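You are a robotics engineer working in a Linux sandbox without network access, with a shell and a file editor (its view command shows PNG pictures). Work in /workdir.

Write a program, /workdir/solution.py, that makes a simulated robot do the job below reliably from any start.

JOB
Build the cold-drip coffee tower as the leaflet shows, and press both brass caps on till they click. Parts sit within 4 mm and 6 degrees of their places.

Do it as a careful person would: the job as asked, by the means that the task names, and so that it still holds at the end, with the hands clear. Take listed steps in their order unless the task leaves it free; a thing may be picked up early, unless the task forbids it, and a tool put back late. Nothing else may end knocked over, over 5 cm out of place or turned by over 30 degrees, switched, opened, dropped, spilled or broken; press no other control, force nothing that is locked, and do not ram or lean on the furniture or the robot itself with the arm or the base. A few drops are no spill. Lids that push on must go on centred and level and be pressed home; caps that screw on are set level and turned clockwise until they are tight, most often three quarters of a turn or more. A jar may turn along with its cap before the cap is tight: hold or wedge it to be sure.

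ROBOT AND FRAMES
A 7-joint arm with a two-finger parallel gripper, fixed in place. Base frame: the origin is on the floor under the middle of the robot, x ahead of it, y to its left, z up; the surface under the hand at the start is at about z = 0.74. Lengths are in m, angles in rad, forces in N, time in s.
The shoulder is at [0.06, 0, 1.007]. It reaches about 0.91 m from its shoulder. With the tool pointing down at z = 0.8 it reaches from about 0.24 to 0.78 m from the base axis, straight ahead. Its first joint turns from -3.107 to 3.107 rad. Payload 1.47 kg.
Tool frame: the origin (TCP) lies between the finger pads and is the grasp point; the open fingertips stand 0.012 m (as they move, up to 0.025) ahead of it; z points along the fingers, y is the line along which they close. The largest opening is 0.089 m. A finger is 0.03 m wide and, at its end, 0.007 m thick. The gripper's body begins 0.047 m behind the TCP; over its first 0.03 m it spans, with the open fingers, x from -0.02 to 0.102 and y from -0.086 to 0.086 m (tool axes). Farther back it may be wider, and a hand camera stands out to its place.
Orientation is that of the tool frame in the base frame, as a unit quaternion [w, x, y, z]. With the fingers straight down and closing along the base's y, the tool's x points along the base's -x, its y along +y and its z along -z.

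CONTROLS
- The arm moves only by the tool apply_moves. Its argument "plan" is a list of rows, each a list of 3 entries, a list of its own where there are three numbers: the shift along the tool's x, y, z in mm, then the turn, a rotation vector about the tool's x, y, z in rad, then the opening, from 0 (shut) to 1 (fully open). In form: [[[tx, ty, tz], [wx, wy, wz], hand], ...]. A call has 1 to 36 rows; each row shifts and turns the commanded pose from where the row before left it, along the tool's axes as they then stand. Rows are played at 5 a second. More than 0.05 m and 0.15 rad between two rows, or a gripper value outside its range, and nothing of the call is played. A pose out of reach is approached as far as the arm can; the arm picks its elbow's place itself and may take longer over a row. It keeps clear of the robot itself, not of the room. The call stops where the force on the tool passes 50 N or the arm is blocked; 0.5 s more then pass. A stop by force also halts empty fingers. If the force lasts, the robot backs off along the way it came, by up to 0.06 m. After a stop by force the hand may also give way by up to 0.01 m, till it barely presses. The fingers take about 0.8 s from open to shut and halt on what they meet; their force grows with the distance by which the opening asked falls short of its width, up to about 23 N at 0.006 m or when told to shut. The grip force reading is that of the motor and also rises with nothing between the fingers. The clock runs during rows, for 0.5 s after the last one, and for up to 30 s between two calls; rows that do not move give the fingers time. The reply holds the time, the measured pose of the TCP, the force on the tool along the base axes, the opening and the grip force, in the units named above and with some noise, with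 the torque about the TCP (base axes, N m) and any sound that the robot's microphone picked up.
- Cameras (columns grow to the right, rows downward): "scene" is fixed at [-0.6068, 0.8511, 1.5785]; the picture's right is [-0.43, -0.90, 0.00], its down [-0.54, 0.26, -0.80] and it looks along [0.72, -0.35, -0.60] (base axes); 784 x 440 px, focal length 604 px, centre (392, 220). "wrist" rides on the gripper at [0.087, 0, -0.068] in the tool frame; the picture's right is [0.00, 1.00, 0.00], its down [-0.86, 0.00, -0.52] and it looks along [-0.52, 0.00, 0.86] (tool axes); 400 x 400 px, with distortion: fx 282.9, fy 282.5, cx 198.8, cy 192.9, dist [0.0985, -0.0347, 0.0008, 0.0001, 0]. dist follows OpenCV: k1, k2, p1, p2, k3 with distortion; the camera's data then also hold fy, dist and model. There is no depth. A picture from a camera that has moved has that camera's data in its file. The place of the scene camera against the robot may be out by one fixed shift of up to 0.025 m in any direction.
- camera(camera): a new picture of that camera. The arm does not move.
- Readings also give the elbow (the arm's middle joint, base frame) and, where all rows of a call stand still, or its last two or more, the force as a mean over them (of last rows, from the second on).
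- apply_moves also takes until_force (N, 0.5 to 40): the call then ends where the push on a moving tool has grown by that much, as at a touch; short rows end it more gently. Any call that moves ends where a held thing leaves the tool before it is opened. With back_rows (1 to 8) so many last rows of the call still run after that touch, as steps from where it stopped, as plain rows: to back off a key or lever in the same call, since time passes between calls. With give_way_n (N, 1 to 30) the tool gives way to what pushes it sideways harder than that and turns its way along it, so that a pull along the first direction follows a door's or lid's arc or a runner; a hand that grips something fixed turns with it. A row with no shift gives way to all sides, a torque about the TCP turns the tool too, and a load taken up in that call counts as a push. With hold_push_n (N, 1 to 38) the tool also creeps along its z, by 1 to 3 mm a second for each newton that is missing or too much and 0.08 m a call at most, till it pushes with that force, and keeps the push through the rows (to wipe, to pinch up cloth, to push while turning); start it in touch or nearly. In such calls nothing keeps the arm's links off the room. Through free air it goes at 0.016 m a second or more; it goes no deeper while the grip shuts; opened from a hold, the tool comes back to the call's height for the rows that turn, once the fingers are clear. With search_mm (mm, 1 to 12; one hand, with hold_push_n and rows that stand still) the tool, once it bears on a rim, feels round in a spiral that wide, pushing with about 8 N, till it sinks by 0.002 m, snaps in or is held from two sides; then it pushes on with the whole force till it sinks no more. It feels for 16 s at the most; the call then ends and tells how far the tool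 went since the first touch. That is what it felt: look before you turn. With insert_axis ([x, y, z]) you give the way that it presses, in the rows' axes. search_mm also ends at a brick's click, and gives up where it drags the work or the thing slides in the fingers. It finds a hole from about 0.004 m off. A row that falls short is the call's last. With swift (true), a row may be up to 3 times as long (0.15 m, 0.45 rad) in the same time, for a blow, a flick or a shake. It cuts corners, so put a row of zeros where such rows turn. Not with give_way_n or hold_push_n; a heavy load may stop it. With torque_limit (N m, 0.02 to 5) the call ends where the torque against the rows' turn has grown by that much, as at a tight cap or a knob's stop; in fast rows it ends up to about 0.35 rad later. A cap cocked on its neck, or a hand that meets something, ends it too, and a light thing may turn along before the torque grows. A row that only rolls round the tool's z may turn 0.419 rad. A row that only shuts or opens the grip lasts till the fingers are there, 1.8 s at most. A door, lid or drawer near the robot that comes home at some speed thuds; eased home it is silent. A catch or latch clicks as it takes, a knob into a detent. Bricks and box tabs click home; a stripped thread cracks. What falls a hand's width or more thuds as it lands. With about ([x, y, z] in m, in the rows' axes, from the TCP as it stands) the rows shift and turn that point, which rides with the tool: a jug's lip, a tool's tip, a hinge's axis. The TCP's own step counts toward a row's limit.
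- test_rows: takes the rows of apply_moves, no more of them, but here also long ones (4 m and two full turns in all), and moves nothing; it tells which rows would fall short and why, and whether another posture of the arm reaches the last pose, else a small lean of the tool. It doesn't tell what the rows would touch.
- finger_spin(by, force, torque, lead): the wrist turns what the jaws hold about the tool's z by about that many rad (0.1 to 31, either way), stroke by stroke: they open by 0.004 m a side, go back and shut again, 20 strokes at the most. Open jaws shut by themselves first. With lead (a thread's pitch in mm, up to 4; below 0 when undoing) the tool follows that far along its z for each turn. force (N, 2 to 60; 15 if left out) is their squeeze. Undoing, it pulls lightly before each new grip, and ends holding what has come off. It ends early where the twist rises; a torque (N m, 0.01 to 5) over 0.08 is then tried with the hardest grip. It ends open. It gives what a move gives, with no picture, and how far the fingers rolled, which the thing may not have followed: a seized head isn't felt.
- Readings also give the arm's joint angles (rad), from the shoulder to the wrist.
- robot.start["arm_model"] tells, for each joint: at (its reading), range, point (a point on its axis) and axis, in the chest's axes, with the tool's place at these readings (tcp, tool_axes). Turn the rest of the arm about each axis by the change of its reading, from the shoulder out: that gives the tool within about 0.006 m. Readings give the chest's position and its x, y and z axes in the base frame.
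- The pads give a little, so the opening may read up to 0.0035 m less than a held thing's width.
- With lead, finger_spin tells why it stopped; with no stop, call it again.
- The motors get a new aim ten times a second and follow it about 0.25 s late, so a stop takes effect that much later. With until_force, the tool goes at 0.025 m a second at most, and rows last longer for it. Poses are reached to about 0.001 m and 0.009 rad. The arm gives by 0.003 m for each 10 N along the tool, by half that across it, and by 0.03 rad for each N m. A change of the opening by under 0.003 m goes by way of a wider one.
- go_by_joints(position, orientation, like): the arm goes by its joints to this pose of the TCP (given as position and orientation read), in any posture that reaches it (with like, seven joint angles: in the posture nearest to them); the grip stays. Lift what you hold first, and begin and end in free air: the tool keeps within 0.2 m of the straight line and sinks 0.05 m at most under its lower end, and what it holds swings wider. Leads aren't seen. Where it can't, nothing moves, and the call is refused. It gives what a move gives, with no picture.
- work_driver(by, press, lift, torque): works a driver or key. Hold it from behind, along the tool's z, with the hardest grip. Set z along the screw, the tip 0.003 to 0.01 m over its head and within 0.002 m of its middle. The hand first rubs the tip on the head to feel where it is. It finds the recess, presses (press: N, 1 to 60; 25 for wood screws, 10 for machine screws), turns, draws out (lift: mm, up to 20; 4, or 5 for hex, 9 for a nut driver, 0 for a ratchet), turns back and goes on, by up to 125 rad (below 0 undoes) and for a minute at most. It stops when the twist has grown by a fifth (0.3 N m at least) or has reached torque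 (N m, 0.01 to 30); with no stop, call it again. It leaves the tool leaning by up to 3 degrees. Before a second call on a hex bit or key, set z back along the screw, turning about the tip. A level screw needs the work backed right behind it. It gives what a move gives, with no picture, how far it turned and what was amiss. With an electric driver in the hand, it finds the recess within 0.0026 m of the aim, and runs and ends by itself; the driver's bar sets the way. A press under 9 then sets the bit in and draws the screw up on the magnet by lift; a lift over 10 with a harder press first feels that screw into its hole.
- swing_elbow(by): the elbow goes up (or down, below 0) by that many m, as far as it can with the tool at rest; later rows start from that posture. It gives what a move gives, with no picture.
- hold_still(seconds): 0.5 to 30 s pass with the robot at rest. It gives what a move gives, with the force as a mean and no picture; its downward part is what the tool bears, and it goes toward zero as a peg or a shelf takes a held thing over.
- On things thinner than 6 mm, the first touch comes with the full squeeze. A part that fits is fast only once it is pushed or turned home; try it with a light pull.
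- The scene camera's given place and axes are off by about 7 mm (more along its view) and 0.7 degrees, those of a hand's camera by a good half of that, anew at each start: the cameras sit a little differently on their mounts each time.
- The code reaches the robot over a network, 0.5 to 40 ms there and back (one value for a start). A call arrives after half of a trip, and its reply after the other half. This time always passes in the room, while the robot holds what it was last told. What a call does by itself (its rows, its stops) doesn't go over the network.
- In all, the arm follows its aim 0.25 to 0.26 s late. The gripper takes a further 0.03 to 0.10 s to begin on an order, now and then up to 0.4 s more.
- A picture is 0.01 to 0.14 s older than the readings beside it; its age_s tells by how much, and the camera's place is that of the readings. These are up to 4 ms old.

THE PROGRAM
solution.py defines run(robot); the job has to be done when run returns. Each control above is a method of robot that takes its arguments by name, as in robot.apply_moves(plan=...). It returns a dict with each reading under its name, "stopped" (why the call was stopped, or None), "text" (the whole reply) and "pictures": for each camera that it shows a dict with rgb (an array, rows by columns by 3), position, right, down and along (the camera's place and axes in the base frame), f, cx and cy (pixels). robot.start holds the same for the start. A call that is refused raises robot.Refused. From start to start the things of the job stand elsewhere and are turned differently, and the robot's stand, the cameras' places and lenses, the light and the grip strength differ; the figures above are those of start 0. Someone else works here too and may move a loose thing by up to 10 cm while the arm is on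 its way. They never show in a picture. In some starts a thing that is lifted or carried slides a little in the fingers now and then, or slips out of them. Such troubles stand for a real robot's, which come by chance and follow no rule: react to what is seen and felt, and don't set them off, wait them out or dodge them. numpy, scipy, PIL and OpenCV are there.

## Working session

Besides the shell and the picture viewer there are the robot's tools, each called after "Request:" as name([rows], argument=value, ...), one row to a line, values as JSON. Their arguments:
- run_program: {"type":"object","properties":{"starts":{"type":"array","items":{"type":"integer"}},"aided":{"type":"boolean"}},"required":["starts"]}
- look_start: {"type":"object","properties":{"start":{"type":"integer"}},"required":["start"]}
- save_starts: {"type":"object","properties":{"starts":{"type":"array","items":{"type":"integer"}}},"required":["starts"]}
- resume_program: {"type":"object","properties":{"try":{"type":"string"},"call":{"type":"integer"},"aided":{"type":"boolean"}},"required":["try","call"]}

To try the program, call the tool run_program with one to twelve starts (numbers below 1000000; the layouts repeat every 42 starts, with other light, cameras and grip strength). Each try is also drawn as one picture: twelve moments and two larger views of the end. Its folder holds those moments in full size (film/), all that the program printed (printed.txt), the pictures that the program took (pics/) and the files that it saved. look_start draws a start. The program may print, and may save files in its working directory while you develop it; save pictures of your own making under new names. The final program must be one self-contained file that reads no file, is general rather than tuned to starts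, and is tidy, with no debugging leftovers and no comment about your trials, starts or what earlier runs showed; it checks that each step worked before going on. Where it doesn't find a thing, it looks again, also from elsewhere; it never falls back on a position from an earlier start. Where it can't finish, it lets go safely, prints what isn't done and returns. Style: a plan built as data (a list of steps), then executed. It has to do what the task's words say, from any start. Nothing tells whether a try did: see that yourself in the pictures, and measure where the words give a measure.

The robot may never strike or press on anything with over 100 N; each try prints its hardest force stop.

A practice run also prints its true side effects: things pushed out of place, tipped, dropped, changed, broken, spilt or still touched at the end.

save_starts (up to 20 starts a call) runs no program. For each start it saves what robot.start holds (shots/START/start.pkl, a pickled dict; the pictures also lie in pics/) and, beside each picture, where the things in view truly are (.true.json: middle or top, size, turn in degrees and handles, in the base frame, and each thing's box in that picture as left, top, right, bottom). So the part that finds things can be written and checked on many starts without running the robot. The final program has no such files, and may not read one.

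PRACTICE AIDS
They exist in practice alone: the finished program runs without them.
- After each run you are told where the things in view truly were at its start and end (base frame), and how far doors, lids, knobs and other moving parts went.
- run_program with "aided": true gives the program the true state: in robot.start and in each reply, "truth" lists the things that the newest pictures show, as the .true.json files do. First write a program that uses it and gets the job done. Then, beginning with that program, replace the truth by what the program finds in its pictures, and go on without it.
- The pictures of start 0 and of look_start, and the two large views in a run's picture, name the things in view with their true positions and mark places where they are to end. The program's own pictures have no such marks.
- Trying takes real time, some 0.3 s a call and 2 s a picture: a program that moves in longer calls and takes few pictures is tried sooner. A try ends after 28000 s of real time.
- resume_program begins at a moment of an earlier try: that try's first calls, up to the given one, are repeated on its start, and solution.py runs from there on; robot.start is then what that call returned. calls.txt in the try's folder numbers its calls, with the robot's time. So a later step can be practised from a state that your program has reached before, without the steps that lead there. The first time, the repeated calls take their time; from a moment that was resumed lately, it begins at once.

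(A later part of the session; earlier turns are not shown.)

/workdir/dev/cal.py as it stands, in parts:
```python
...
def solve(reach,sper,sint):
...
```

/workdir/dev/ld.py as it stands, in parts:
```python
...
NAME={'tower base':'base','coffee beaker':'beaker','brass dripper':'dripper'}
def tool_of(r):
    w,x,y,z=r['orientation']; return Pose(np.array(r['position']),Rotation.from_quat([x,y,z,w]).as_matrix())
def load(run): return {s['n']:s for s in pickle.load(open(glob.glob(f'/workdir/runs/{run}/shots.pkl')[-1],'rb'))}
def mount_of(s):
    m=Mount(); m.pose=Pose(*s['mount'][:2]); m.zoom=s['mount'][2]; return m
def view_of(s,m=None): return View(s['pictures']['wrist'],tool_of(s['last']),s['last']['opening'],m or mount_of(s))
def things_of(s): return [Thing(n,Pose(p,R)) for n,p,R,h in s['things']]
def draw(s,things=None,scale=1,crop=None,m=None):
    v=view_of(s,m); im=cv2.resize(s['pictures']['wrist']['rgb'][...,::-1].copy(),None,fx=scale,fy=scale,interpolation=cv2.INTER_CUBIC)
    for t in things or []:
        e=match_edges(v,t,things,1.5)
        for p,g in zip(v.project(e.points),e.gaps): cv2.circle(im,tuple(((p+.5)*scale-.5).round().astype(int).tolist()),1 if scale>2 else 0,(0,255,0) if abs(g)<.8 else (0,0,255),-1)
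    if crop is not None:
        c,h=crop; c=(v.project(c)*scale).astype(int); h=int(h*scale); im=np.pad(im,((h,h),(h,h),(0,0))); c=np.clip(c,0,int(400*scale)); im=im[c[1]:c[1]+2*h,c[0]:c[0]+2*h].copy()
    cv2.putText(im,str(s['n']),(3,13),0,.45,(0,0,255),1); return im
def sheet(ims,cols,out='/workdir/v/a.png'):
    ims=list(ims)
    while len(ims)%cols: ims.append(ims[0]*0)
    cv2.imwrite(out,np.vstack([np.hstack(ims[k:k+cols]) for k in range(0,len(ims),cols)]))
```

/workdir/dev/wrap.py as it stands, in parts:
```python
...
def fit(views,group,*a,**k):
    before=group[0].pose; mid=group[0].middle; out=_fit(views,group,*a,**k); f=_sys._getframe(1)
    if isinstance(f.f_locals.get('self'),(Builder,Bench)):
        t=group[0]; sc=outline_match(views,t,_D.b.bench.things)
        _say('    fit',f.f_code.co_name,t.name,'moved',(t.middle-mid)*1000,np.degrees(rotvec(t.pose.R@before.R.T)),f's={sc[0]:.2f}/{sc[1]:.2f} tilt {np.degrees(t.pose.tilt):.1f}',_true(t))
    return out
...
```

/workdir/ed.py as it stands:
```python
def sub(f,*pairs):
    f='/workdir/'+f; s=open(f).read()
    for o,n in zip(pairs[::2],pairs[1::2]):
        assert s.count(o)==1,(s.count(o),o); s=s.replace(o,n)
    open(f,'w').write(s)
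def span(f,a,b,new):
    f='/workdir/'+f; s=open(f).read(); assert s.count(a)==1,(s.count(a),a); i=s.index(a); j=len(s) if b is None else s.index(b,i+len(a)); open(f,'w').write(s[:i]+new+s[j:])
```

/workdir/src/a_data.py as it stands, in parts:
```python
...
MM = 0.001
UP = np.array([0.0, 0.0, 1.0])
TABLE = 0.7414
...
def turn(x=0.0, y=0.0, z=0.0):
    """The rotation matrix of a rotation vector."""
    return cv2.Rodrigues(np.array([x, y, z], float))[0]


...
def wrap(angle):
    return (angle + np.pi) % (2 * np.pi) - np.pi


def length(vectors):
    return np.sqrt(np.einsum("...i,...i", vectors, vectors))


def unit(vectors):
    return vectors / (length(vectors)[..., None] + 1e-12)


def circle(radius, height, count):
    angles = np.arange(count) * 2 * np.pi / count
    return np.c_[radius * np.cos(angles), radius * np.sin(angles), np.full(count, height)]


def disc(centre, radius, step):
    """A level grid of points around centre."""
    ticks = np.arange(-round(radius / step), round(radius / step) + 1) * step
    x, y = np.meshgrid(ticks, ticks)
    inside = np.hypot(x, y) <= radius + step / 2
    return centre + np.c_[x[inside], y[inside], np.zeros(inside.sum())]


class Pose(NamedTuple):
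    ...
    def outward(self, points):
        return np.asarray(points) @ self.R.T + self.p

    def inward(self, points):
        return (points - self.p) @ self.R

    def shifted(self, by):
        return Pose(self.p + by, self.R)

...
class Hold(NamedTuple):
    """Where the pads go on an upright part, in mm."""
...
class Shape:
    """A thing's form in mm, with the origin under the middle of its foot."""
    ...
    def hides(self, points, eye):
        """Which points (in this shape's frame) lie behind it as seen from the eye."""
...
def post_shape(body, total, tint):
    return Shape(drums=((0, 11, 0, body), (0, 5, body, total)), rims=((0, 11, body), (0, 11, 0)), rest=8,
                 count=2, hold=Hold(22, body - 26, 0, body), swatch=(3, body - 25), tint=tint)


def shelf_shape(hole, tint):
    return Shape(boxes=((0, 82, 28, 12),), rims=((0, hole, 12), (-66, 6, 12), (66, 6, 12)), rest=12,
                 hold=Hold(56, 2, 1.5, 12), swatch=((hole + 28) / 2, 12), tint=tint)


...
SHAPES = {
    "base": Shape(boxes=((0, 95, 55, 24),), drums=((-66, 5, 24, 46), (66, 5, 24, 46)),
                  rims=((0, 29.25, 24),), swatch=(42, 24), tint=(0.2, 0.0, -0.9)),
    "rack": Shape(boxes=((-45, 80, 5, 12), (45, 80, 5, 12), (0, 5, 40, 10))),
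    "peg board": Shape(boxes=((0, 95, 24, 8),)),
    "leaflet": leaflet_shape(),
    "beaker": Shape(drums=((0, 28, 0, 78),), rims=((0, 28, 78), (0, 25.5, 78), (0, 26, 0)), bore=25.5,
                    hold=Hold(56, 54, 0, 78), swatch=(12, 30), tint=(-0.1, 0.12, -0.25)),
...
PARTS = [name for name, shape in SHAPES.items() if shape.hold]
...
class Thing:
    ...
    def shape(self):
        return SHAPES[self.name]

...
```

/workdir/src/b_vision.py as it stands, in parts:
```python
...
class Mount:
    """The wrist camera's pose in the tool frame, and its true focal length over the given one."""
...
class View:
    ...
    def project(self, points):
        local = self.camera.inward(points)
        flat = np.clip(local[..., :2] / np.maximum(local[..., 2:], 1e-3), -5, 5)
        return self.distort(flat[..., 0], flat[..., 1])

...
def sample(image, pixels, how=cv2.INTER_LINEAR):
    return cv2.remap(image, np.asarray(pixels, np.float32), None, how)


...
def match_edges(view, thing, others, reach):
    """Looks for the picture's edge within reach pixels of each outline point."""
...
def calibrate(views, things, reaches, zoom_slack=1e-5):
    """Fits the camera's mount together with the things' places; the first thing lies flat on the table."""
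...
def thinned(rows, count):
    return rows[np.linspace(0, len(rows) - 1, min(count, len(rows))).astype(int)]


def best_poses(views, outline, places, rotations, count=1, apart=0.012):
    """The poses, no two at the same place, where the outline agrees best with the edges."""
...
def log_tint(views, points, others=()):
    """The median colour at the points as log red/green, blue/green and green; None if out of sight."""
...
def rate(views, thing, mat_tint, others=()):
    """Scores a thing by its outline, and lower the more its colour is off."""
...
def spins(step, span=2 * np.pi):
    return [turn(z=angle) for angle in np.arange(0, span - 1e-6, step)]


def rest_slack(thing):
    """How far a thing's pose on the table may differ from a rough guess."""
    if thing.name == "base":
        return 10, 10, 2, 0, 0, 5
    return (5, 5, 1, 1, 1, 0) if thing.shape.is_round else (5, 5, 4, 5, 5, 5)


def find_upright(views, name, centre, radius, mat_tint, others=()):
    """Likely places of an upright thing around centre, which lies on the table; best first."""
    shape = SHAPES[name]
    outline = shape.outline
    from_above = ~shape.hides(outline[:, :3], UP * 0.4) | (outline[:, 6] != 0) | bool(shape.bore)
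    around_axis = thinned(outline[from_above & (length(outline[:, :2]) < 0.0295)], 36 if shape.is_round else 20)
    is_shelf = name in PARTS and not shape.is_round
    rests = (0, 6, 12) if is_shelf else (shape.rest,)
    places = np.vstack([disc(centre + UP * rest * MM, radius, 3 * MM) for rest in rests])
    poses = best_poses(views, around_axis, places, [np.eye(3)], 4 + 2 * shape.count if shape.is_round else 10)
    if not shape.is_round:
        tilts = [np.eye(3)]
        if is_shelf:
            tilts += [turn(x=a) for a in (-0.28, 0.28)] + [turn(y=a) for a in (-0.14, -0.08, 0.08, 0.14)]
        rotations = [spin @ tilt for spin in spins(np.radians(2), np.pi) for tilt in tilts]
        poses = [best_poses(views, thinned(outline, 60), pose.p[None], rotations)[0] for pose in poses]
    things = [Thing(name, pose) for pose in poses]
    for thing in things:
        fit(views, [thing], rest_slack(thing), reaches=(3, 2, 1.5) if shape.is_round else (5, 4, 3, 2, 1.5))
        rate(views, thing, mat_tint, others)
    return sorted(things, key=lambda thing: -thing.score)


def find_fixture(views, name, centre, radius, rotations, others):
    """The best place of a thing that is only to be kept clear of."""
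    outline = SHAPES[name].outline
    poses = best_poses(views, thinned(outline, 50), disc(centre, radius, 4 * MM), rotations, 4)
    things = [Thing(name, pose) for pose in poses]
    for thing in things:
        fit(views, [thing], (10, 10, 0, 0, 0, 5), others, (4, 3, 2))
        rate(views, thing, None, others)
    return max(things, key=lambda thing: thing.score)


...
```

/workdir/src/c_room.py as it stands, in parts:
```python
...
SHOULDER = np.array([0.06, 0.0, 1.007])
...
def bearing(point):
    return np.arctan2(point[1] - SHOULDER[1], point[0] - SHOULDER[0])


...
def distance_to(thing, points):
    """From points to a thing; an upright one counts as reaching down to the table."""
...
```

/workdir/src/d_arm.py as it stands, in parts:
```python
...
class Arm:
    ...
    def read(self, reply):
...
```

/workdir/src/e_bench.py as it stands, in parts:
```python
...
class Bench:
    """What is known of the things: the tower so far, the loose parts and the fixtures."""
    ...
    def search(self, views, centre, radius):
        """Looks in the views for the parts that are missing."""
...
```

View /workdir/v/a.png

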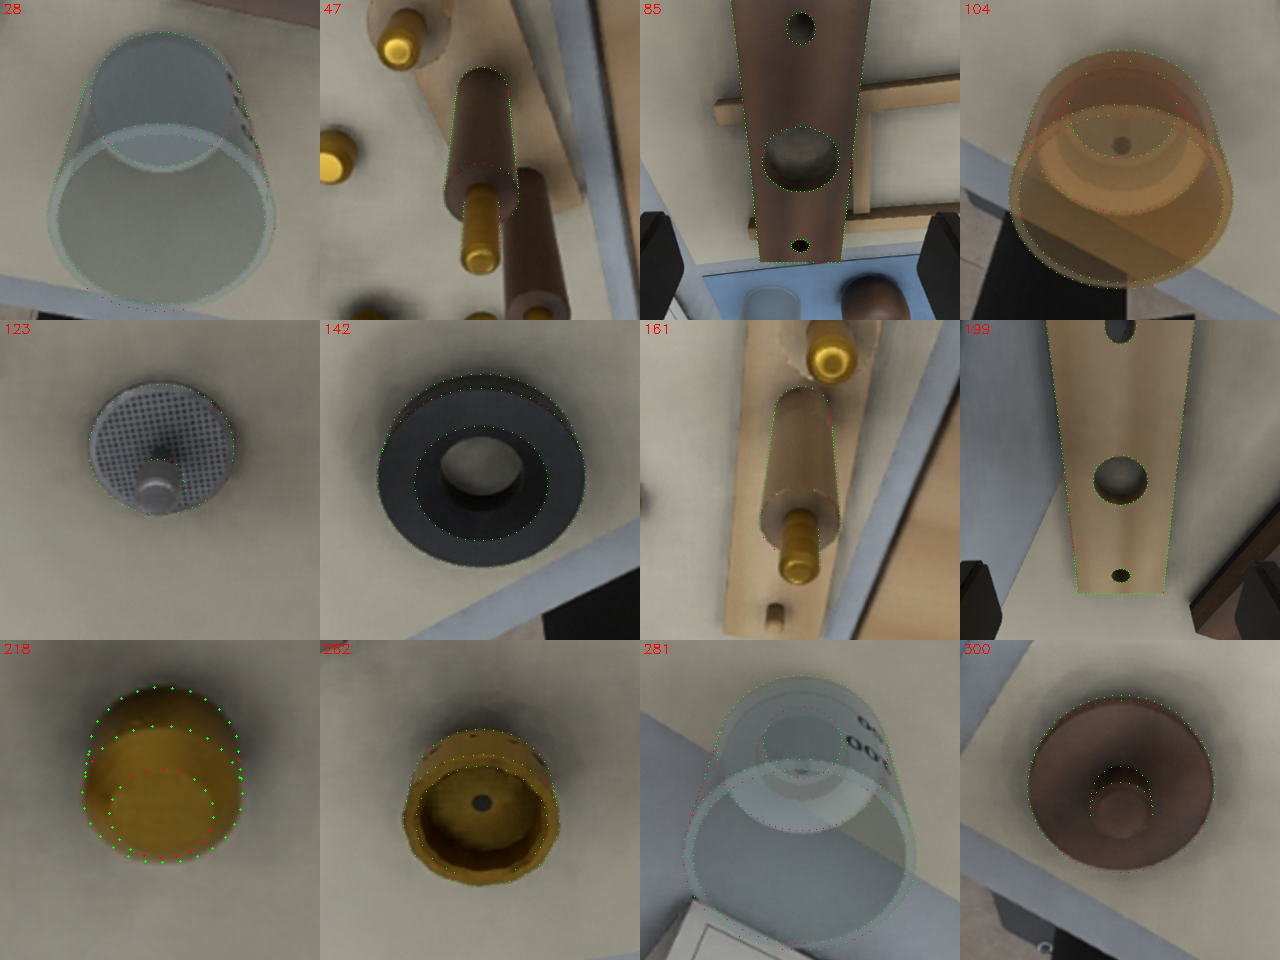

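```bash
cd /workdir && export OMP_NUM_THREADS=1 OPENBLAS_NUM_THREADS=1; cat > dev/rims.py <<'E'
exec(open('/workdir/dev/ld.py').read())
from scipy.ndimage import maximum_filter
acc={}; res={}
for run in sys.argv[1:]:
    S=load(run); L=list(S.values()); first=[s for s in L if s['step']][0]; m=mount_of(first); things=things_of(first); cache={}
    def V(s):
        if s['n'] not in cache: cache[s['n']]=view_of(s,m)
        return cache[s['n']]
    for t in things:
        if t.name not in PARTS or not t.shape.is_round: continue
        ss=[s for s in L if any(NAME.get(x['name'],x['name'])==t.name and length(t.middle-x['centre'])<.003 and x['tilt']==0 and x['foot_top_z'][0]>.7405 for x in s['truth']) and not any(h and n==t.name for n,_,_,h in s['things'])]
        ss=sorted(ss,key=lambda s:length(t.middle-s['last']['position']))[:8]
        if len(ss)<3: continue
        vs=[V(s) for s in ss]; t.pose=Pose(np.r_[t.pose.p[:2],TABLE+t.shape.rest*MM],np.eye(3)); fit(vs,[t],(2,2,0,0,0,0),reaches=(2,1.5))
        sh=t.shape; rs=np.arange(1.5,sh.radius/MM+1.1,.25); zs=np.arange(-1,sh.height/MM+1.1,.5)
        A=acc.setdefault(t.name,[rs,zs,np.zeros((2,len(zs),len(rs)))])[2]
        ang=circle(1,0,32); tan=np.c_[-ang[:,1],ang[:,0],ang[:,2]]
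        P=((rs[None,:,None,None]*ang[None,None]+zs[:,None,None,None]*UP)*MM)
        for v in vs:
            W=t.pose.outward(P); px=v.project(W); al=unit(v.project(W+1e-5*tan)-px); ac=al[...,::-1]*[-1,1]
            g=lambda k: sample(v.image,(px+k*ac).reshape(len(zs),-1,2)).reshape(*px.shape[:-1],3)
            I=[g(k) for k in (-1.5,-.5,.5,1.5)]; c=[length(b-a) for a,b in zip(I,I[1:])]
            ok=sample(v.free,px.reshape(len(zs),-1,2),cv2.INTER_NEAREST).reshape(px.shape[:-1])>0
            A[0]+=(ok*np.clip((c[1]-np.maximum(c[0],c[2]))/(c[1]+4),0,1)).sum(-1); A[1]+=ok.sum(-1)
        for i,rim in enumerate(sh.rims):
            SHAPES['tmp']=Shape(drums=sh.drums,rims=(rim,),bore=sh.bore); SHAPES['tmp'].__dict__['outline']=Shape(rims=(rim,)).outline
            for v in vs:
                e=match_edges(v,Thing('tmp',t.pose),[],2); rad=unit((e.points-t.pose.p)*[1,1,0])
                res.setdefault((t.name,rim),[]).append(np.c_[(e.slopes*rad).sum(1)*MM,e.slopes[:,2]*MM,e.gaps])
for n,(rs,zs,A) in acc.items():
    M=A[0]/(A[1]+1); pk=np.argwhere((M==maximum_filter(M,(9,7)))); pk=sorted(pk,key=lambda p:-M[tuple(p)])[:8]
    print(n,' '.join(f'({rs[j]:g},{zs[i]:g}):{M[i,j]*100:.0f}' for i,j in pk))
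    o=[]
    for (nn,rim),E in res.items():
        if nn!=n: continue
        E=np.vstack(E); hit=(abs(E[:,2])<.7).mean(); E=E[~np.isnan(E[:,2])]; x=np.zeros(2)
        for _ in range(8): w=1/(1+((E[:,2]-E[:,:2]@x)/.4)**2); x=np.linalg.solve((E[:,:2].T*w)@E[:,:2]+np.eye(2),(E[:,:2].T*w)@E[:,2])
        o.append(f'{rim[1:]}->({rim[1]+x[0]:.1f},{rim[2]+x[1]:.1f}) {hit:.2f}')
    print('     ',' '.join(o))
E
python dev/rims.py 009_start1 009_start2 011_start{3,6,11,12,13} | head -40
```

```text
drip ring (27.75,16):10 (18,16.5):10 (12,10):8 (11.75,1):8 (28,6):6 (1.75,17):3 (4.75,12.5):3 (24.5,2):3
      (28, 16)->(27.8,16.1) 0.61 (18, 16)->(18.0,16.4) 0.61 (28, 6)->(28.0,6.1) 0.63
dark post (3.25,119):11 (11,88):10 (11,1):9 (5,118.5):7 (5,88.5):7 (11,77.5):4 (5,105):4 (5,108):4
      (11, 88)->(10.9,88.1) 0.63 (11, 0)->(11.0,0.9) 0.65
brass cap (7,17):9 (11,12.5):8 (11.25,0.5):5 (4.5,12.5):3 (1.75,8):2 (3.25,10.5):2 (1.5,3.5):2 (4.25,-1):2
      (11, 0)->(11.0,0.4) 0.61 (11, 12)->(11.0,12.7) 0.47 (7, 16.8)->(7.1,17.0) 0.58
pale post (11,80):9 (5,101):8 (11,0.5):7 (3,103):7 (5,81):7 (11,24.5):5 (11.25,12.5):4 (11,72.5):4
      (11, 80)->(10.9,80.2) 0.60 (11, 0)->(11.0,0.9) 0.67
dripper (2.75,24.5):10 (16.25,34.5):10 (20.75,36):10 (17.75,36.5):8 (20.75,20):5 (19.25,34):5 (21,24):5 (18.25,32):5
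      (20.7, 36)->(20.6,36.0) 0.64 (17.5, 36)->(17.7,36.3) 0.45 (20.8, 20)->(20.8,20.1) 0.62
flask lid (29,12):11 (7,28):10 (28,13.5):10 (9,26.5):8 (9,13.5):7 (29,7.5):6 (28.75,21):3 (9.25,20.5):3
      (29, 12)->(29.0,12.2) 0.67 (29, 6)->(28.8,6.6) 0.43 (9, 26)->(9.0,26.2) 0.63 (9, 13.3)->(8.9,13.4) 0.70
beaker (25.25,78.5):15 (27.75,78.5):11 (24.25,7.5):9 (27,73.5):8 (26,0):7 (28,2.5):6 (28.5,8.5):6 (28.5,48.5):5
      (28, 78)->(27.9,78.1) 0.64 (25.5, 78)->(25.4,78.3) 0.75 (26, 0)->(26.2,0.1) 0.48
mesh filter (23.5,3):10 (20.75,3):10 (15.25,5):10 (4.75,31):9 (17.75,-0.5):9 (18.5,5):9 (12.25,3.5):9 (11.25,0.5):9
      (23.3, 2)->(23.3,2.5) 0.49 (6.5, 18.5)->(6.4,18.9) 0.32
water flask (3,19):10 (29,74):10 (16,14):9 (26.5,74):8 (26.25,19.5):8 (14.25,0):6 (29.25,14.5):6 (16.25,1):6
      (29, 74)->(29.0,74.0) 0.61 (26.5, 74)->(26.5,74.2) 0.53 (29, 13)->(28.9,13.8) 0.35 (14, 0)->(14.1,-0.2) 0.38
grounds cup (28,54):11 (3,23):9 (25,24):8 (20,18):8 (28.25,19.5):7 (25.25,54.5):7 (20,2.5):6 (2.75,0):5
      (28, 54)->(28.0,53.9) 0.77 (25.5, 54)->(25.4,54.3) 0.52 (28, 18)->(28.0,19.1) 0.29 (18, 0)->(18.2,0.0) 0.29
```

```bash
cd /workdir && export OMP_NUM_THREADS=1 OPENBLAS_NUM_THREADS=1; python - <<'E'
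from ed import *
sub('src/a_data.py','''rims=((0, 11, body), (0, 11, 0)), rest=8,
                 count=2,''','''rims=((0, 11, body), (0, 11, 0.8), (0, 3.1, total)),
                 rest=8, count=2,''')
span('src/a_data.py','    "beaker": Shape(','}\nPARTS','''    "beaker": Shape(drums=((0, 28, 0, 78),), rims=((0, 27.9, 78), (0, 25.4, 78.2), (0, 26.2, 0)), bore=25.5,
                    hold=Hold(56, 54, 0, 78), swatch=(12, 30), tint=(-0.1, 0.12, -0.15)),
    "dark post": post_shape(88, 120, tint=(0.2, -0.12, -1.0)),
    "pale post": post_shape(80, 102, tint=(0.15, -0.19, -0.42)),
    "dark shelf": shelf_shape(21, tint=(0.18, -0.04, -0.6)),
    "pale shelf": shelf_shape(14, tint=(0.1, -0.15, 0.0)),
    "grounds cup": Shape(drums=((0, 28, 18, 54), (0, 20, 0, 18)), bore=25.5,
                         rims=((0, 28, 54), (0, 25.4, 54.2), (0, 25.2, 23.5), (0, 20, 18), (0, 3, 23)),
                         hold=Hold(56, 30, 21, 54), swatch=(14, 28), tint=(0.19, -0.27, -0.42)),
    "mesh filter": Shape(drums=((0, 23.4, 0, 2.6), (0, 3, 2.6, 19), (0, 6.5, 19, 30)),
                         rims=((0, 23.4, 2.6), (0, 6.4, 19)),
                         hold=Hold(13, 19, 4, 29), swatch=(16, 2), tint=(-0.06, 0.14, -0.17)),
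    "drip ring": Shape(drums=((0, 28, 6, 16), (0, 24, 0, 6)), rims=((0, 27.8, 16), (0, 18, 16.3), (0, 28, 6)),
                       hold=Hold(56, 7.5, 6.5, 16), swatch=(23, 16), tint=(-0.06, 0.14, -0.95)),
    "brass cap": Shape(drums=((0, 11, 0, 12.6), (0, 7, 12.6, 17)), rims=((0, 11, 0.4), (0, 11, 12.6), (0, 7, 17)),
                       count=2, hold=Hold(22, 3.5, 2.5, 12.6), swatch=(5, 8), tint=(0.19, -0.87, -0.25)),
    "dripper": Shape(drums=((0, 20.8, 20, 36), (0, 13, 0, 20)),
                     rims=((0, 20.7, 36), (0, 17.7, 36.2), (0, 20.8, 20)),
                     hold=Hold(41.5, 23, 22, 36), swatch=(12, 28), tint=(0.19, -0.9, -0.3)),
    "water flask": Shape(drums=((0, 29, 14, 74), (0, 16, 0, 14)), bore=26.5,
                         rims=((0, 29, 74), (0, 26.5, 74.2), (0, 26.3, 19.3), (0, 16, 14), (0, 3, 19)),
                         hold=Hold(58, 50, 15, 74), swatch=(12, 35), tint=(-0.09, 0.1, -0.15)),
    "flask lid": Shape(drums=((0, 29, 6, 12), (0, 9, 12, 28), (0, 25, 0, 6)),
                       rims=((0, 29, 12.2), (0, 28.9, 6.6), (0, 9, 26.2), (0, 9, 13.4), (0, 7, 28)),
                       hold=Hold(18, 16, 15, 26), swatch=(20, 12), tint=(0.155, -0.01, -0.6)),
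''')
E
cat > dev/tsurvey.py <<'E'
exec(open('/workdir/dev/ld.py').read())
def survey_data(run):
    S=pickle.load(open(f'runs/{run}/shots.pkl','rb'))
    if 'who' not in S[0]: st=S.pop(); T=st['truth']
    else: S=[s for s in S if not s['step']][:9]; T=[t for s in S for t in s['truth'] or []]
    m=Mount(); return [view_of(s,m) for s in S],T,S
def show(t,T):
    d=min(((t.middle-x['centre'])*1000 for x in T if NAME.get(x['name'],x['name'])==t.name),key=length,default=np.ones(3)*99); return f"{t.score*100:.0f}{'' if length(d)<4 else '~' if length(d)<20 else 'X'}"
if __name__=='__main__':
  for run in sys.argv[1:]:
    V,T,S=survey_data(run); t0=time.time(); c=V[0].camera.p.copy(); c[2]=TABLE
    base=find_upright(V[:1],'base',c,.32,None)[0]; calibrate(V,[base],(16,12,8,6,4,3,2,2)); b=Bench(base)
    b.mat_tint=log_tint(V,base.pose.outward(np.vstack([circle(r,0,40) for r in (.115,.13,.145)])))
    o=[]
    for n in PARTS:
        C=find_upright(V,n,base.pose.p,.45,b.mat_tint,[base]); o.append(''.join(w[:2] for w in n.split())+':'+','.join(show(t,T) for t in C[:1+SHAPES[n].count]))
    print(run[4:],' '.join(o),round(time.time()-t0))
E
python dev/tsurvey.py 008_start{7,30,40} 009_start1 011_start3 & python dev/tsurvey.py 011_start{6,11,12,13,22}; wait
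```

```text
start7 be:75,52X dapo:87,82,55X papo:84,82,50X dash:75,20X pash:94,18X grcu:66,27X mefi:87,30X drri:91,37X brca:89,82,30X dr:83,17X wafl:71,36X flli:82,41X 11
start30 be:72,43X dapo:88,78,62X papo:86,80,69X dash:28X,21X pash:96,24X grcu:63,27X mefi:82,11X drri:95,37X brca:90,89,17X dr:84,12X wafl:52,40X flli:84,34X 10
start40 be:67,44X dapo:88,87,62X papo:84,78,69X dash:91,22X pash:97,32X grcu:56,29X mefi:85,21X drri:95,38X brca:88,83,16X dr:84,14X wafl:76,41X flli:88,39X 10
start1 be:65,39X dapo:79,78,52X papo:80,73,69X dash:84,21X pash:93,22X grcu:52,20X mefi:68,22X drri:91,30X brca:84,78,19X dr:78,13X wafl:60,32X flli:77,38X 10
start3 be:65,44X dapo:84,82,62X papo:80,77,60X dash:20X,18X pash:88,24X grcu:56,13X mefi:60,29X drri:92,25X brca:80,75,27X dr:65,11X wafl:65,39X flli:75,42X 10
start6 be:69,40X dapo:80,79,57X papo:80,77,62X dash:87,24X pash:91,29X grcu:59,25X mefi:81,18X drri:91,29X brca:90,88,15X dr:80,16X wafl:66,32X flli:88,36X 11
start11 be:53,39X dapo:76,65,48X papo:67,65,57X dash:21X,18X pash:87,20X grcu:46,24X mefi:41,25X drri:87,25~ brca:84,81,21X dr:63,12X wafl:51,28X flli:72,36X 10
start12 be:73,45X dapo:84,83,57X papo:75,74,59X dash:19X,18X pash:94,20X grcu:53,18X mefi:79,19X drri:92,35X brca:88,87,21X dr:72,12X wafl:72,28X flli:80,38X 10
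start13 be:63,42X dapo:82,73,57X papo:82,74,64X dash:17X,16X pash:59,35X grcu:50,19X mefi:74,16X drri:90,26X brca:83,78,24X dr:83,13X wafl:59,36X flli:79,31X 10
start22 be:53,38X dapo:70,69,47X papo:73,64,55X dash:23X,17X pash:21X,17X grcu:49,21X mefi:55,13X drri:80,23X brca:84,80,19X dr:51,13X wafl:51,27X flli:74,29X 10
```

```bash
cd /workdir && export OMP_NUM_THREADS=1 OPENBLAS_NUM_THREADS=1; python - <<'E'
exec(open('dev/ld.py').read())
ims=[]
for run in ('011_start22','011_start11'):
    S=load(run); L=list(S.values()); first=[s for s in L if s['step']][0]; m=mount_of(first); things=things_of(first)
    for name,k,h in (('grounds cup',2,40),('mesh filter',2,40),('dark shelf',2,80)):
        x=[x for s in L[:9] for x in s['truth'] if x['name']==name][0]; c=np.array(x['centre'])
        ss=sorted(L[:9],key=lambda s:length(view_of(s,m).project(c)-[200,150]))[:k]
        for s in ss: ims.append(draw(s,None,110/h,(c,h),m)[:220,:220])
sheet(ims,6)
E
grep -h -E "TRUTH|mount" runs/011_start{22,13}/log.txt | head -8 | cut -c1-150
```

```text
  55.4 mount [ 2.4  3.2 -5.5] [-5.4 -4.1 -3.3] 1.0000 missing ['beaker', 'dark shelf', 'pale shelf'] cpu 14.711578182
 215.4 #143 TRUTH MOVED beaker [23. -4.  7.] to [232. 429. 788.] tilt 32
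 217.0 #144 TRUTH MOVED beaker [-18.  11. -19.] to [214. 440. 769.] tilt 90
 220.9 #146 TRUTH MOVED beaker [ 1. -4.  1.] to [215. 436. 770.] tilt 90
 225.4 #150 TRUTH MOVED beaker [-3.  2.  1.] to [211. 439. 770.] tilt 90
  56.2 mount [-3.5 -0.2  0.1] [ 0.3 11.   4. ] 1.0004 missing ['dark shelf'] cpu 15.546759204
  56.2 #25 TRUTH MOVED beaker [46. 15.  0.] to [167. 433. 781.] tilt 0
```

View /workdir/v/a.png

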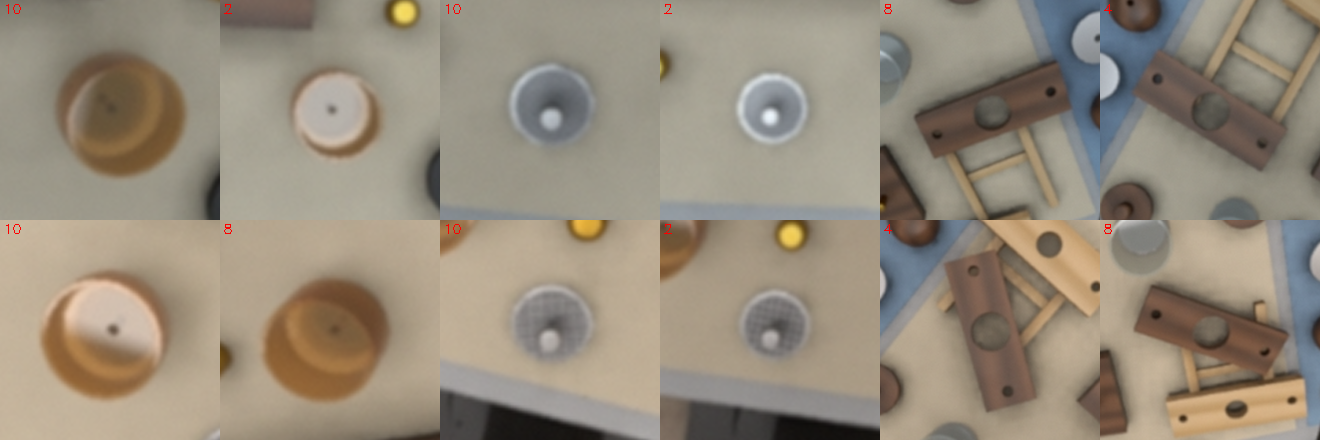

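```bash
cd /workdir && export OMP_NUM_THREADS=1 OPENBLAS_NUM_THREADS=1; python - <<'E'
from ed import *
span('src/b_vision.py','def find_upright(','def find_fixture(','''def plate_poses(views, shape, centre, radius):
    """Likely poses of a plate: first where its middle hole may be, then how it may lie around that."""
    outline = thinned(shape.outline, 60)
    hole = thinned(shape.outline[length(shape.outline[:, :2]) < 0.9 * shape.radius], 20)
    rests, tilts = [(0, [np.eye(3)])], [np.eye(3)]
    if shape.rest:
        rests += [(6, tilts[:]), (12, tilts[:]), (8, [turn(*0.28 * axis) for axis in circle(1, 0, 6)])]
        tilts += [turn(x=a) for a in (-0.32, -0.2, 0.2, 0.32)] + [turn(y=a) for a in (-0.14, -0.08, 0.08, 0.14)]
    middle = UP * shape.height
    hole, outline = (rows - np.r_[middle, 0, 0, 0, 0] for rows in (hole, outline))
    places = [pose.p for rest, rotations in rests
              for pose in best_poses(views, hole, disc(centre + middle + UP * rest * MM, radius, 3 * MM), rotations, 30)]
    poses = []
    rotations = [spin @ tilt for spin in spins(np.radians(3), np.pi) for tilt in tilts]
    for rough in best_poses(views, outline, np.array(places), rotations, 4):
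        nearby = rough.p + np.array(list(itertools.product((-2, 0, 2), repeat=3))) * MM
        rotations = [turn(z=rough.yaw + angle) @ tilt for angle in np.radians(np.arange(-4, 5)) for tilt in tilts]
        pose = best_poses(views, outline, nearby, rotations)[0]
        poses.append(pose.shifted(-pose.R @ middle))
    return poses


def find_upright(views, name, centre, radius, mat_tint, others=()):
    """Likely places of an upright thing around centre, which lies on the table; best first."""
    shape = SHAPES[name]
    if shape.is_round:
        outline = shape.outline
        from_above = ~shape.hides(outline[:, :3], UP * 0.4) | (outline[:, 6] != 0) | bool(shape.bore)
        places = disc(centre + UP * shape.rest * MM, radius, 3 * MM)
        poses = best_poses(views, thinned(outline[from_above], 36), places, [np.eye(3)], 8)
    else:
        poses = plate_poses(views, shape, centre, radius)
    things = [Thing(name, pose) for pose in poses]
    for thing in things:
        fit(views, [thing], rest_slack(thing), reaches=(3, 2, 1.5) if shape.is_round else (5, 4, 3, 2, 1.5))
        rate(views, thing, mat_tint, others)
    return sorted(things, key=lambda thing: -thing.score)


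''')
E
python dev/tsurvey.py 008_start{7,30,40} 009_start1 011_start3 | cut -d' ' -f1,5,6,14 & python dev/tsurvey.py 011_start{6,11,12,13,22} | cut -d' ' -f1,5,6,14; wait; grep -h -E "fit feel_held" runs/011_start{3,6,11,12,13}/log.txt | python -c "
import sys,re,numpy as np
np.set_printoptions(precision=1,suppress=True,linewidth=200)
D={}
for i,l in enumerate(sys.stdin):
    m=re.search(r'feel_held (.*) moved \[(.*?)\] \[(.*?)\] s=(.*?)/(\S+) tilt (\S+) dT=\[(.*?)\]',l)
    if m: D.setdefault((m[1],i%2),[]).append([np.linalg.norm(np.array(m[2].split(),float)),np.linalg.norm(np.array(m[3].split(),float)),float(m[4])*10,np.linalg.norm(np.array(m[7].split(),float)[:2]),float(m[7].split()[2])])
for k,v in D.items(): print(k,np.min(v,0),np.max(v,0))
"
```

```text
start7 dash:88,74X pash:94,37X 15
start30 dash:92,74X pash:96,44X 15
start40 dash:89,26X pash:98,40X 15
start1 dash:84,71X pash:92,35X 16
start3 dash:77,67X pash:88,34X 16
start6 dash:87,69X pash:91,44X 15
start11 dash:85,67X pash:88,32X 15
start12 dash:87,59X pash:94,32X 16
start13 dash:83,28X pash:89,33X 16
start22 dash:77,68X pash:86,34X 15
('beaker', 0) [ 0.6  0.1  7.2  0.3 -0.5] [1.1 0.2 8.9 0.5 0.3]
('beaker', 1) [ 0.1  0.   6.6  0.2 -0.1] [0.6 0.2 7.5 0.6 0.7]
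('dark post', 0) [ 0.8  0.2  7.1  0.9 -1.6] [ 2.9  1.1  8.9  2.3 -0.3]
('dark post', 1) [ 0.2  0.2  6.   0.7 -2. ] [1.7 1.2 8.4 3.  3.6]
('grounds cup', 0) [ 0.6  0.3  4.7  0.1 -0.7] [ 1.2  0.9  5.8  0.9 -0.4]
('grounds cup', 1) [ 0.   0.   5.6  0.1 -0.5] [0.2 0.2 6.1 1.3 0.4]
('mesh filter', 0) [ 0.8  0.1  5.5  0.1 -0.2] [2.3 0.2 7.8 2.6 2.3]
('mesh filter', 1) [0.9 0.  5.8 0.1 1.1] [1.6 0.2 7.5 1.8 2.2]
('drip ring', 0) [ 0.2  0.1  7.5  0.1 -0.3] [1.3 0.8 8.3 0.8 0.4]
('drip ring', 1) [0.2 0.  2.  0.1 0. ] [1.4 0.7 8.3 0.9 2.6]
('pale post', 0) [ 1.2  0.5  6.9  0.8 -1.9] [ 2.7  0.9  8.4  2.5 -0.6]
('pale post', 1) [ 0.   0.1  7.9  0.8 -1.7] [ 1.   0.7  8.6  2.2 -0.4]
('pale shelf', 0) [ 0.3  0.1  8.3  0.2 -0.6] [1.4 0.5 9.6 0.7 0.6]
('pale shelf', 1) [0.1 0.1 8.9 0.2 0. ] [0.4 0.2 9.5 0.6 0.4]
('brass cap', 0) [0.2 0.  6.1 0.2 0.3] [1.1 0.3 7.2 1.1 1.6]
('brass cap', 1) [0.  0.1 5.7 0.2 0.1] [0.6 0.5 7.1 1.  1.5]
('dripper', 0) [ 0.4  0.1  7.5  0.2 -0.8] [1.4 0.6 8.4 1.6 0.6]
('dripper', 1) [0.3 0.  7.5 0.4 0.2] [1.  1.1 8.3 0.8 0.9]
('water flask', 0) [ 0.6  0.1  5.5  0.5 -0.7] [0.9 0.9 6.4 0.8 1.3]
('water flask', 1) [ 0.2  0.   5.7  0.3 -0.4] [0.3 0.3 6.5 0.7 1.7]
('flask lid', 0) [ 0.6  0.1  5.7  0.2 -0.4] [1.9 0.9 7.6 1.2 0.6]
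('flask lid', 1) [ 0.1  0.   5.3  0.2 -0.7] [0.5 0.4 7.7 1.  0.5]
('dark shelf', 0) [0.5 0.3 8.9 0.6 0.4] [0.5 0.3 8.9 0.6 0.4]
('dark shelf', 1) [0.  0.1 9.2 0.3 0.4] [0.  0.1 9.2 0.3 0.4]
```

```bash
cd /workdir && export OMP_NUM_THREADS=1 OPENBLAS_NUM_THREADS=1; cat > dev/slides.py <<'E'
exec(open('/workdir/dev/ld.py').read())
np.set_printoptions(precision=0)
for run in sys.argv[1:]:
    L=list(load(run).values()); o=[]
    for a,b in zip(L,L[1:]):
        ha,hb=([n for n,_,_,h in s['things'] if h] for s in (a,b))
        if ha and hb:
            r=[]
            for s in (a,b):
                c=[(tool_of(s['last']).inward(np.array(x['centre']))*1000,x['tilt']) for x in s['truth'] if NAME.get(x['name'],x['name'])==ha[0]]
                if c: r.append(min(c,key=lambda c:length(c[0])))
            if len(r)==2 and (length(r[1][0]-r[0][0])>1.7 or abs(r[1][1]-r[0][1])>1): o.append(f"#{b['n']} {ha[0]} {r[1][0]-r[0][0]} {r[0][1]}>{r[1][1]}")
    print(run,'; '.join(o))
E
python dev/slides.py 009_start{1,2} 011_start{3,6,11,12,13,22}; grep -h -v -E "TOUCH|TRUTH" runs/011*/log.txt | grep -E "stopped|left" | cut -c1-250 | head
```

```text
009_start1 #130 mesh filter [ 1.  0. -0.] 0>6; #327 flask lid [-0. -0.  1.] 0>2
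009_start2 #206 pale shelf [0. 0. 1.] 7>0
011_start3 #206 brass cap [ 0. -0.  0.] 5>2
011_start6 #75 dark post [0. 1. 6.] 1>1; #132 mesh filter [-0.  0.  2.] 1>2
011_start11 #250 dripper [ 1. -1. -0.] 6>2; #288 flask lid [-1. -0.  0.] 0>3
011_start12 
011_start13 #132 drip ring [-0. -0.  4.] 0>2; #189 pale shelf [ 0. -0. -0.] 16>0
011_start22 
```

```bash
cd /workdir; export OMP_NUM_THREADS=1 OPENBLAS_NUM_THREADS=1; python - <<'E'
import sys; sys.argv=sys.argv[:1]
exec(open('dev/tplan.py').read())
import cv2
ims=[]
for n in (4,5,8,9,15,16,21,32):
    T=things_of(n); p=[t for t in T if t.name=='pale shelf'][0]
    near=sorted((round(distance_to(t,p.pose.outward(p.shape.hull)).min()*1000),t.name) for t in T if t is not p)[:2]
    J=json.load(open(f'shots/{n}/pics/000_scene.true.json'))['things']; x=[t for t in J if t['name']=='pale shelf'][0]
    print(n,round(length(p.pose.p[:2]-SHOULDER[:2]),3),round(np.degrees(wrap(2*(p.pose.yaw-bearing(p.pose.p)))/2)),near,x['tilt'],x['foot_top_z'])
    b=x['box']; c=((b[0]+b[2])//2,(b[1]+b[3])//2); im=np.pad(cv2.imread(f'shots/{n}/pics/000_scene.png'),((80,80),(80,80),(0,0)))[c[1]+20:c[1]+140,c[0]+10:c[0]+170]
    ims.append(cv2.putText(cv2.resize(im,None,fx=2,fy=2,interpolation=cv2.INTER_CUBIC),str(n),(3,15),0,.6,(0,0,255),2))
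cv2.imwrite('v/a.png',np.vstack([np.hstack(ims[:4]),np.hstack(ims[4:])]))
E
```

```text
4 0.813 50 [(36, 'dark shelf'), (78, 'base')] 0 [0.753, 0.765]
5 0.75 62 [(36, 'base'), (36, 'dark shelf')] 0 [0.753, 0.765]
8 0.775 78 [(69, 'base'), (70, 'brass cap')] 5 [0.741, 0.768]
9 0.773 55 [(37, 'dark shelf'), (42, 'base')] 0 [0.753, 0.765]
15 0.759 69 [(27, 'base'), (27, 'dripper')] 4 [0.741, 0.766]
16 0.813 60 [(35, 'dark shelf'), (49, 'base')] 0 [0.753, 0.765]
21 0.785 58 [(29, 'base'), (36, 'dark shelf')] 0 [0.753, 0.765]
32 0.779 75 [(32, 'base'), (36, 'dark shelf')] 0 [0.753, 0.765]
```

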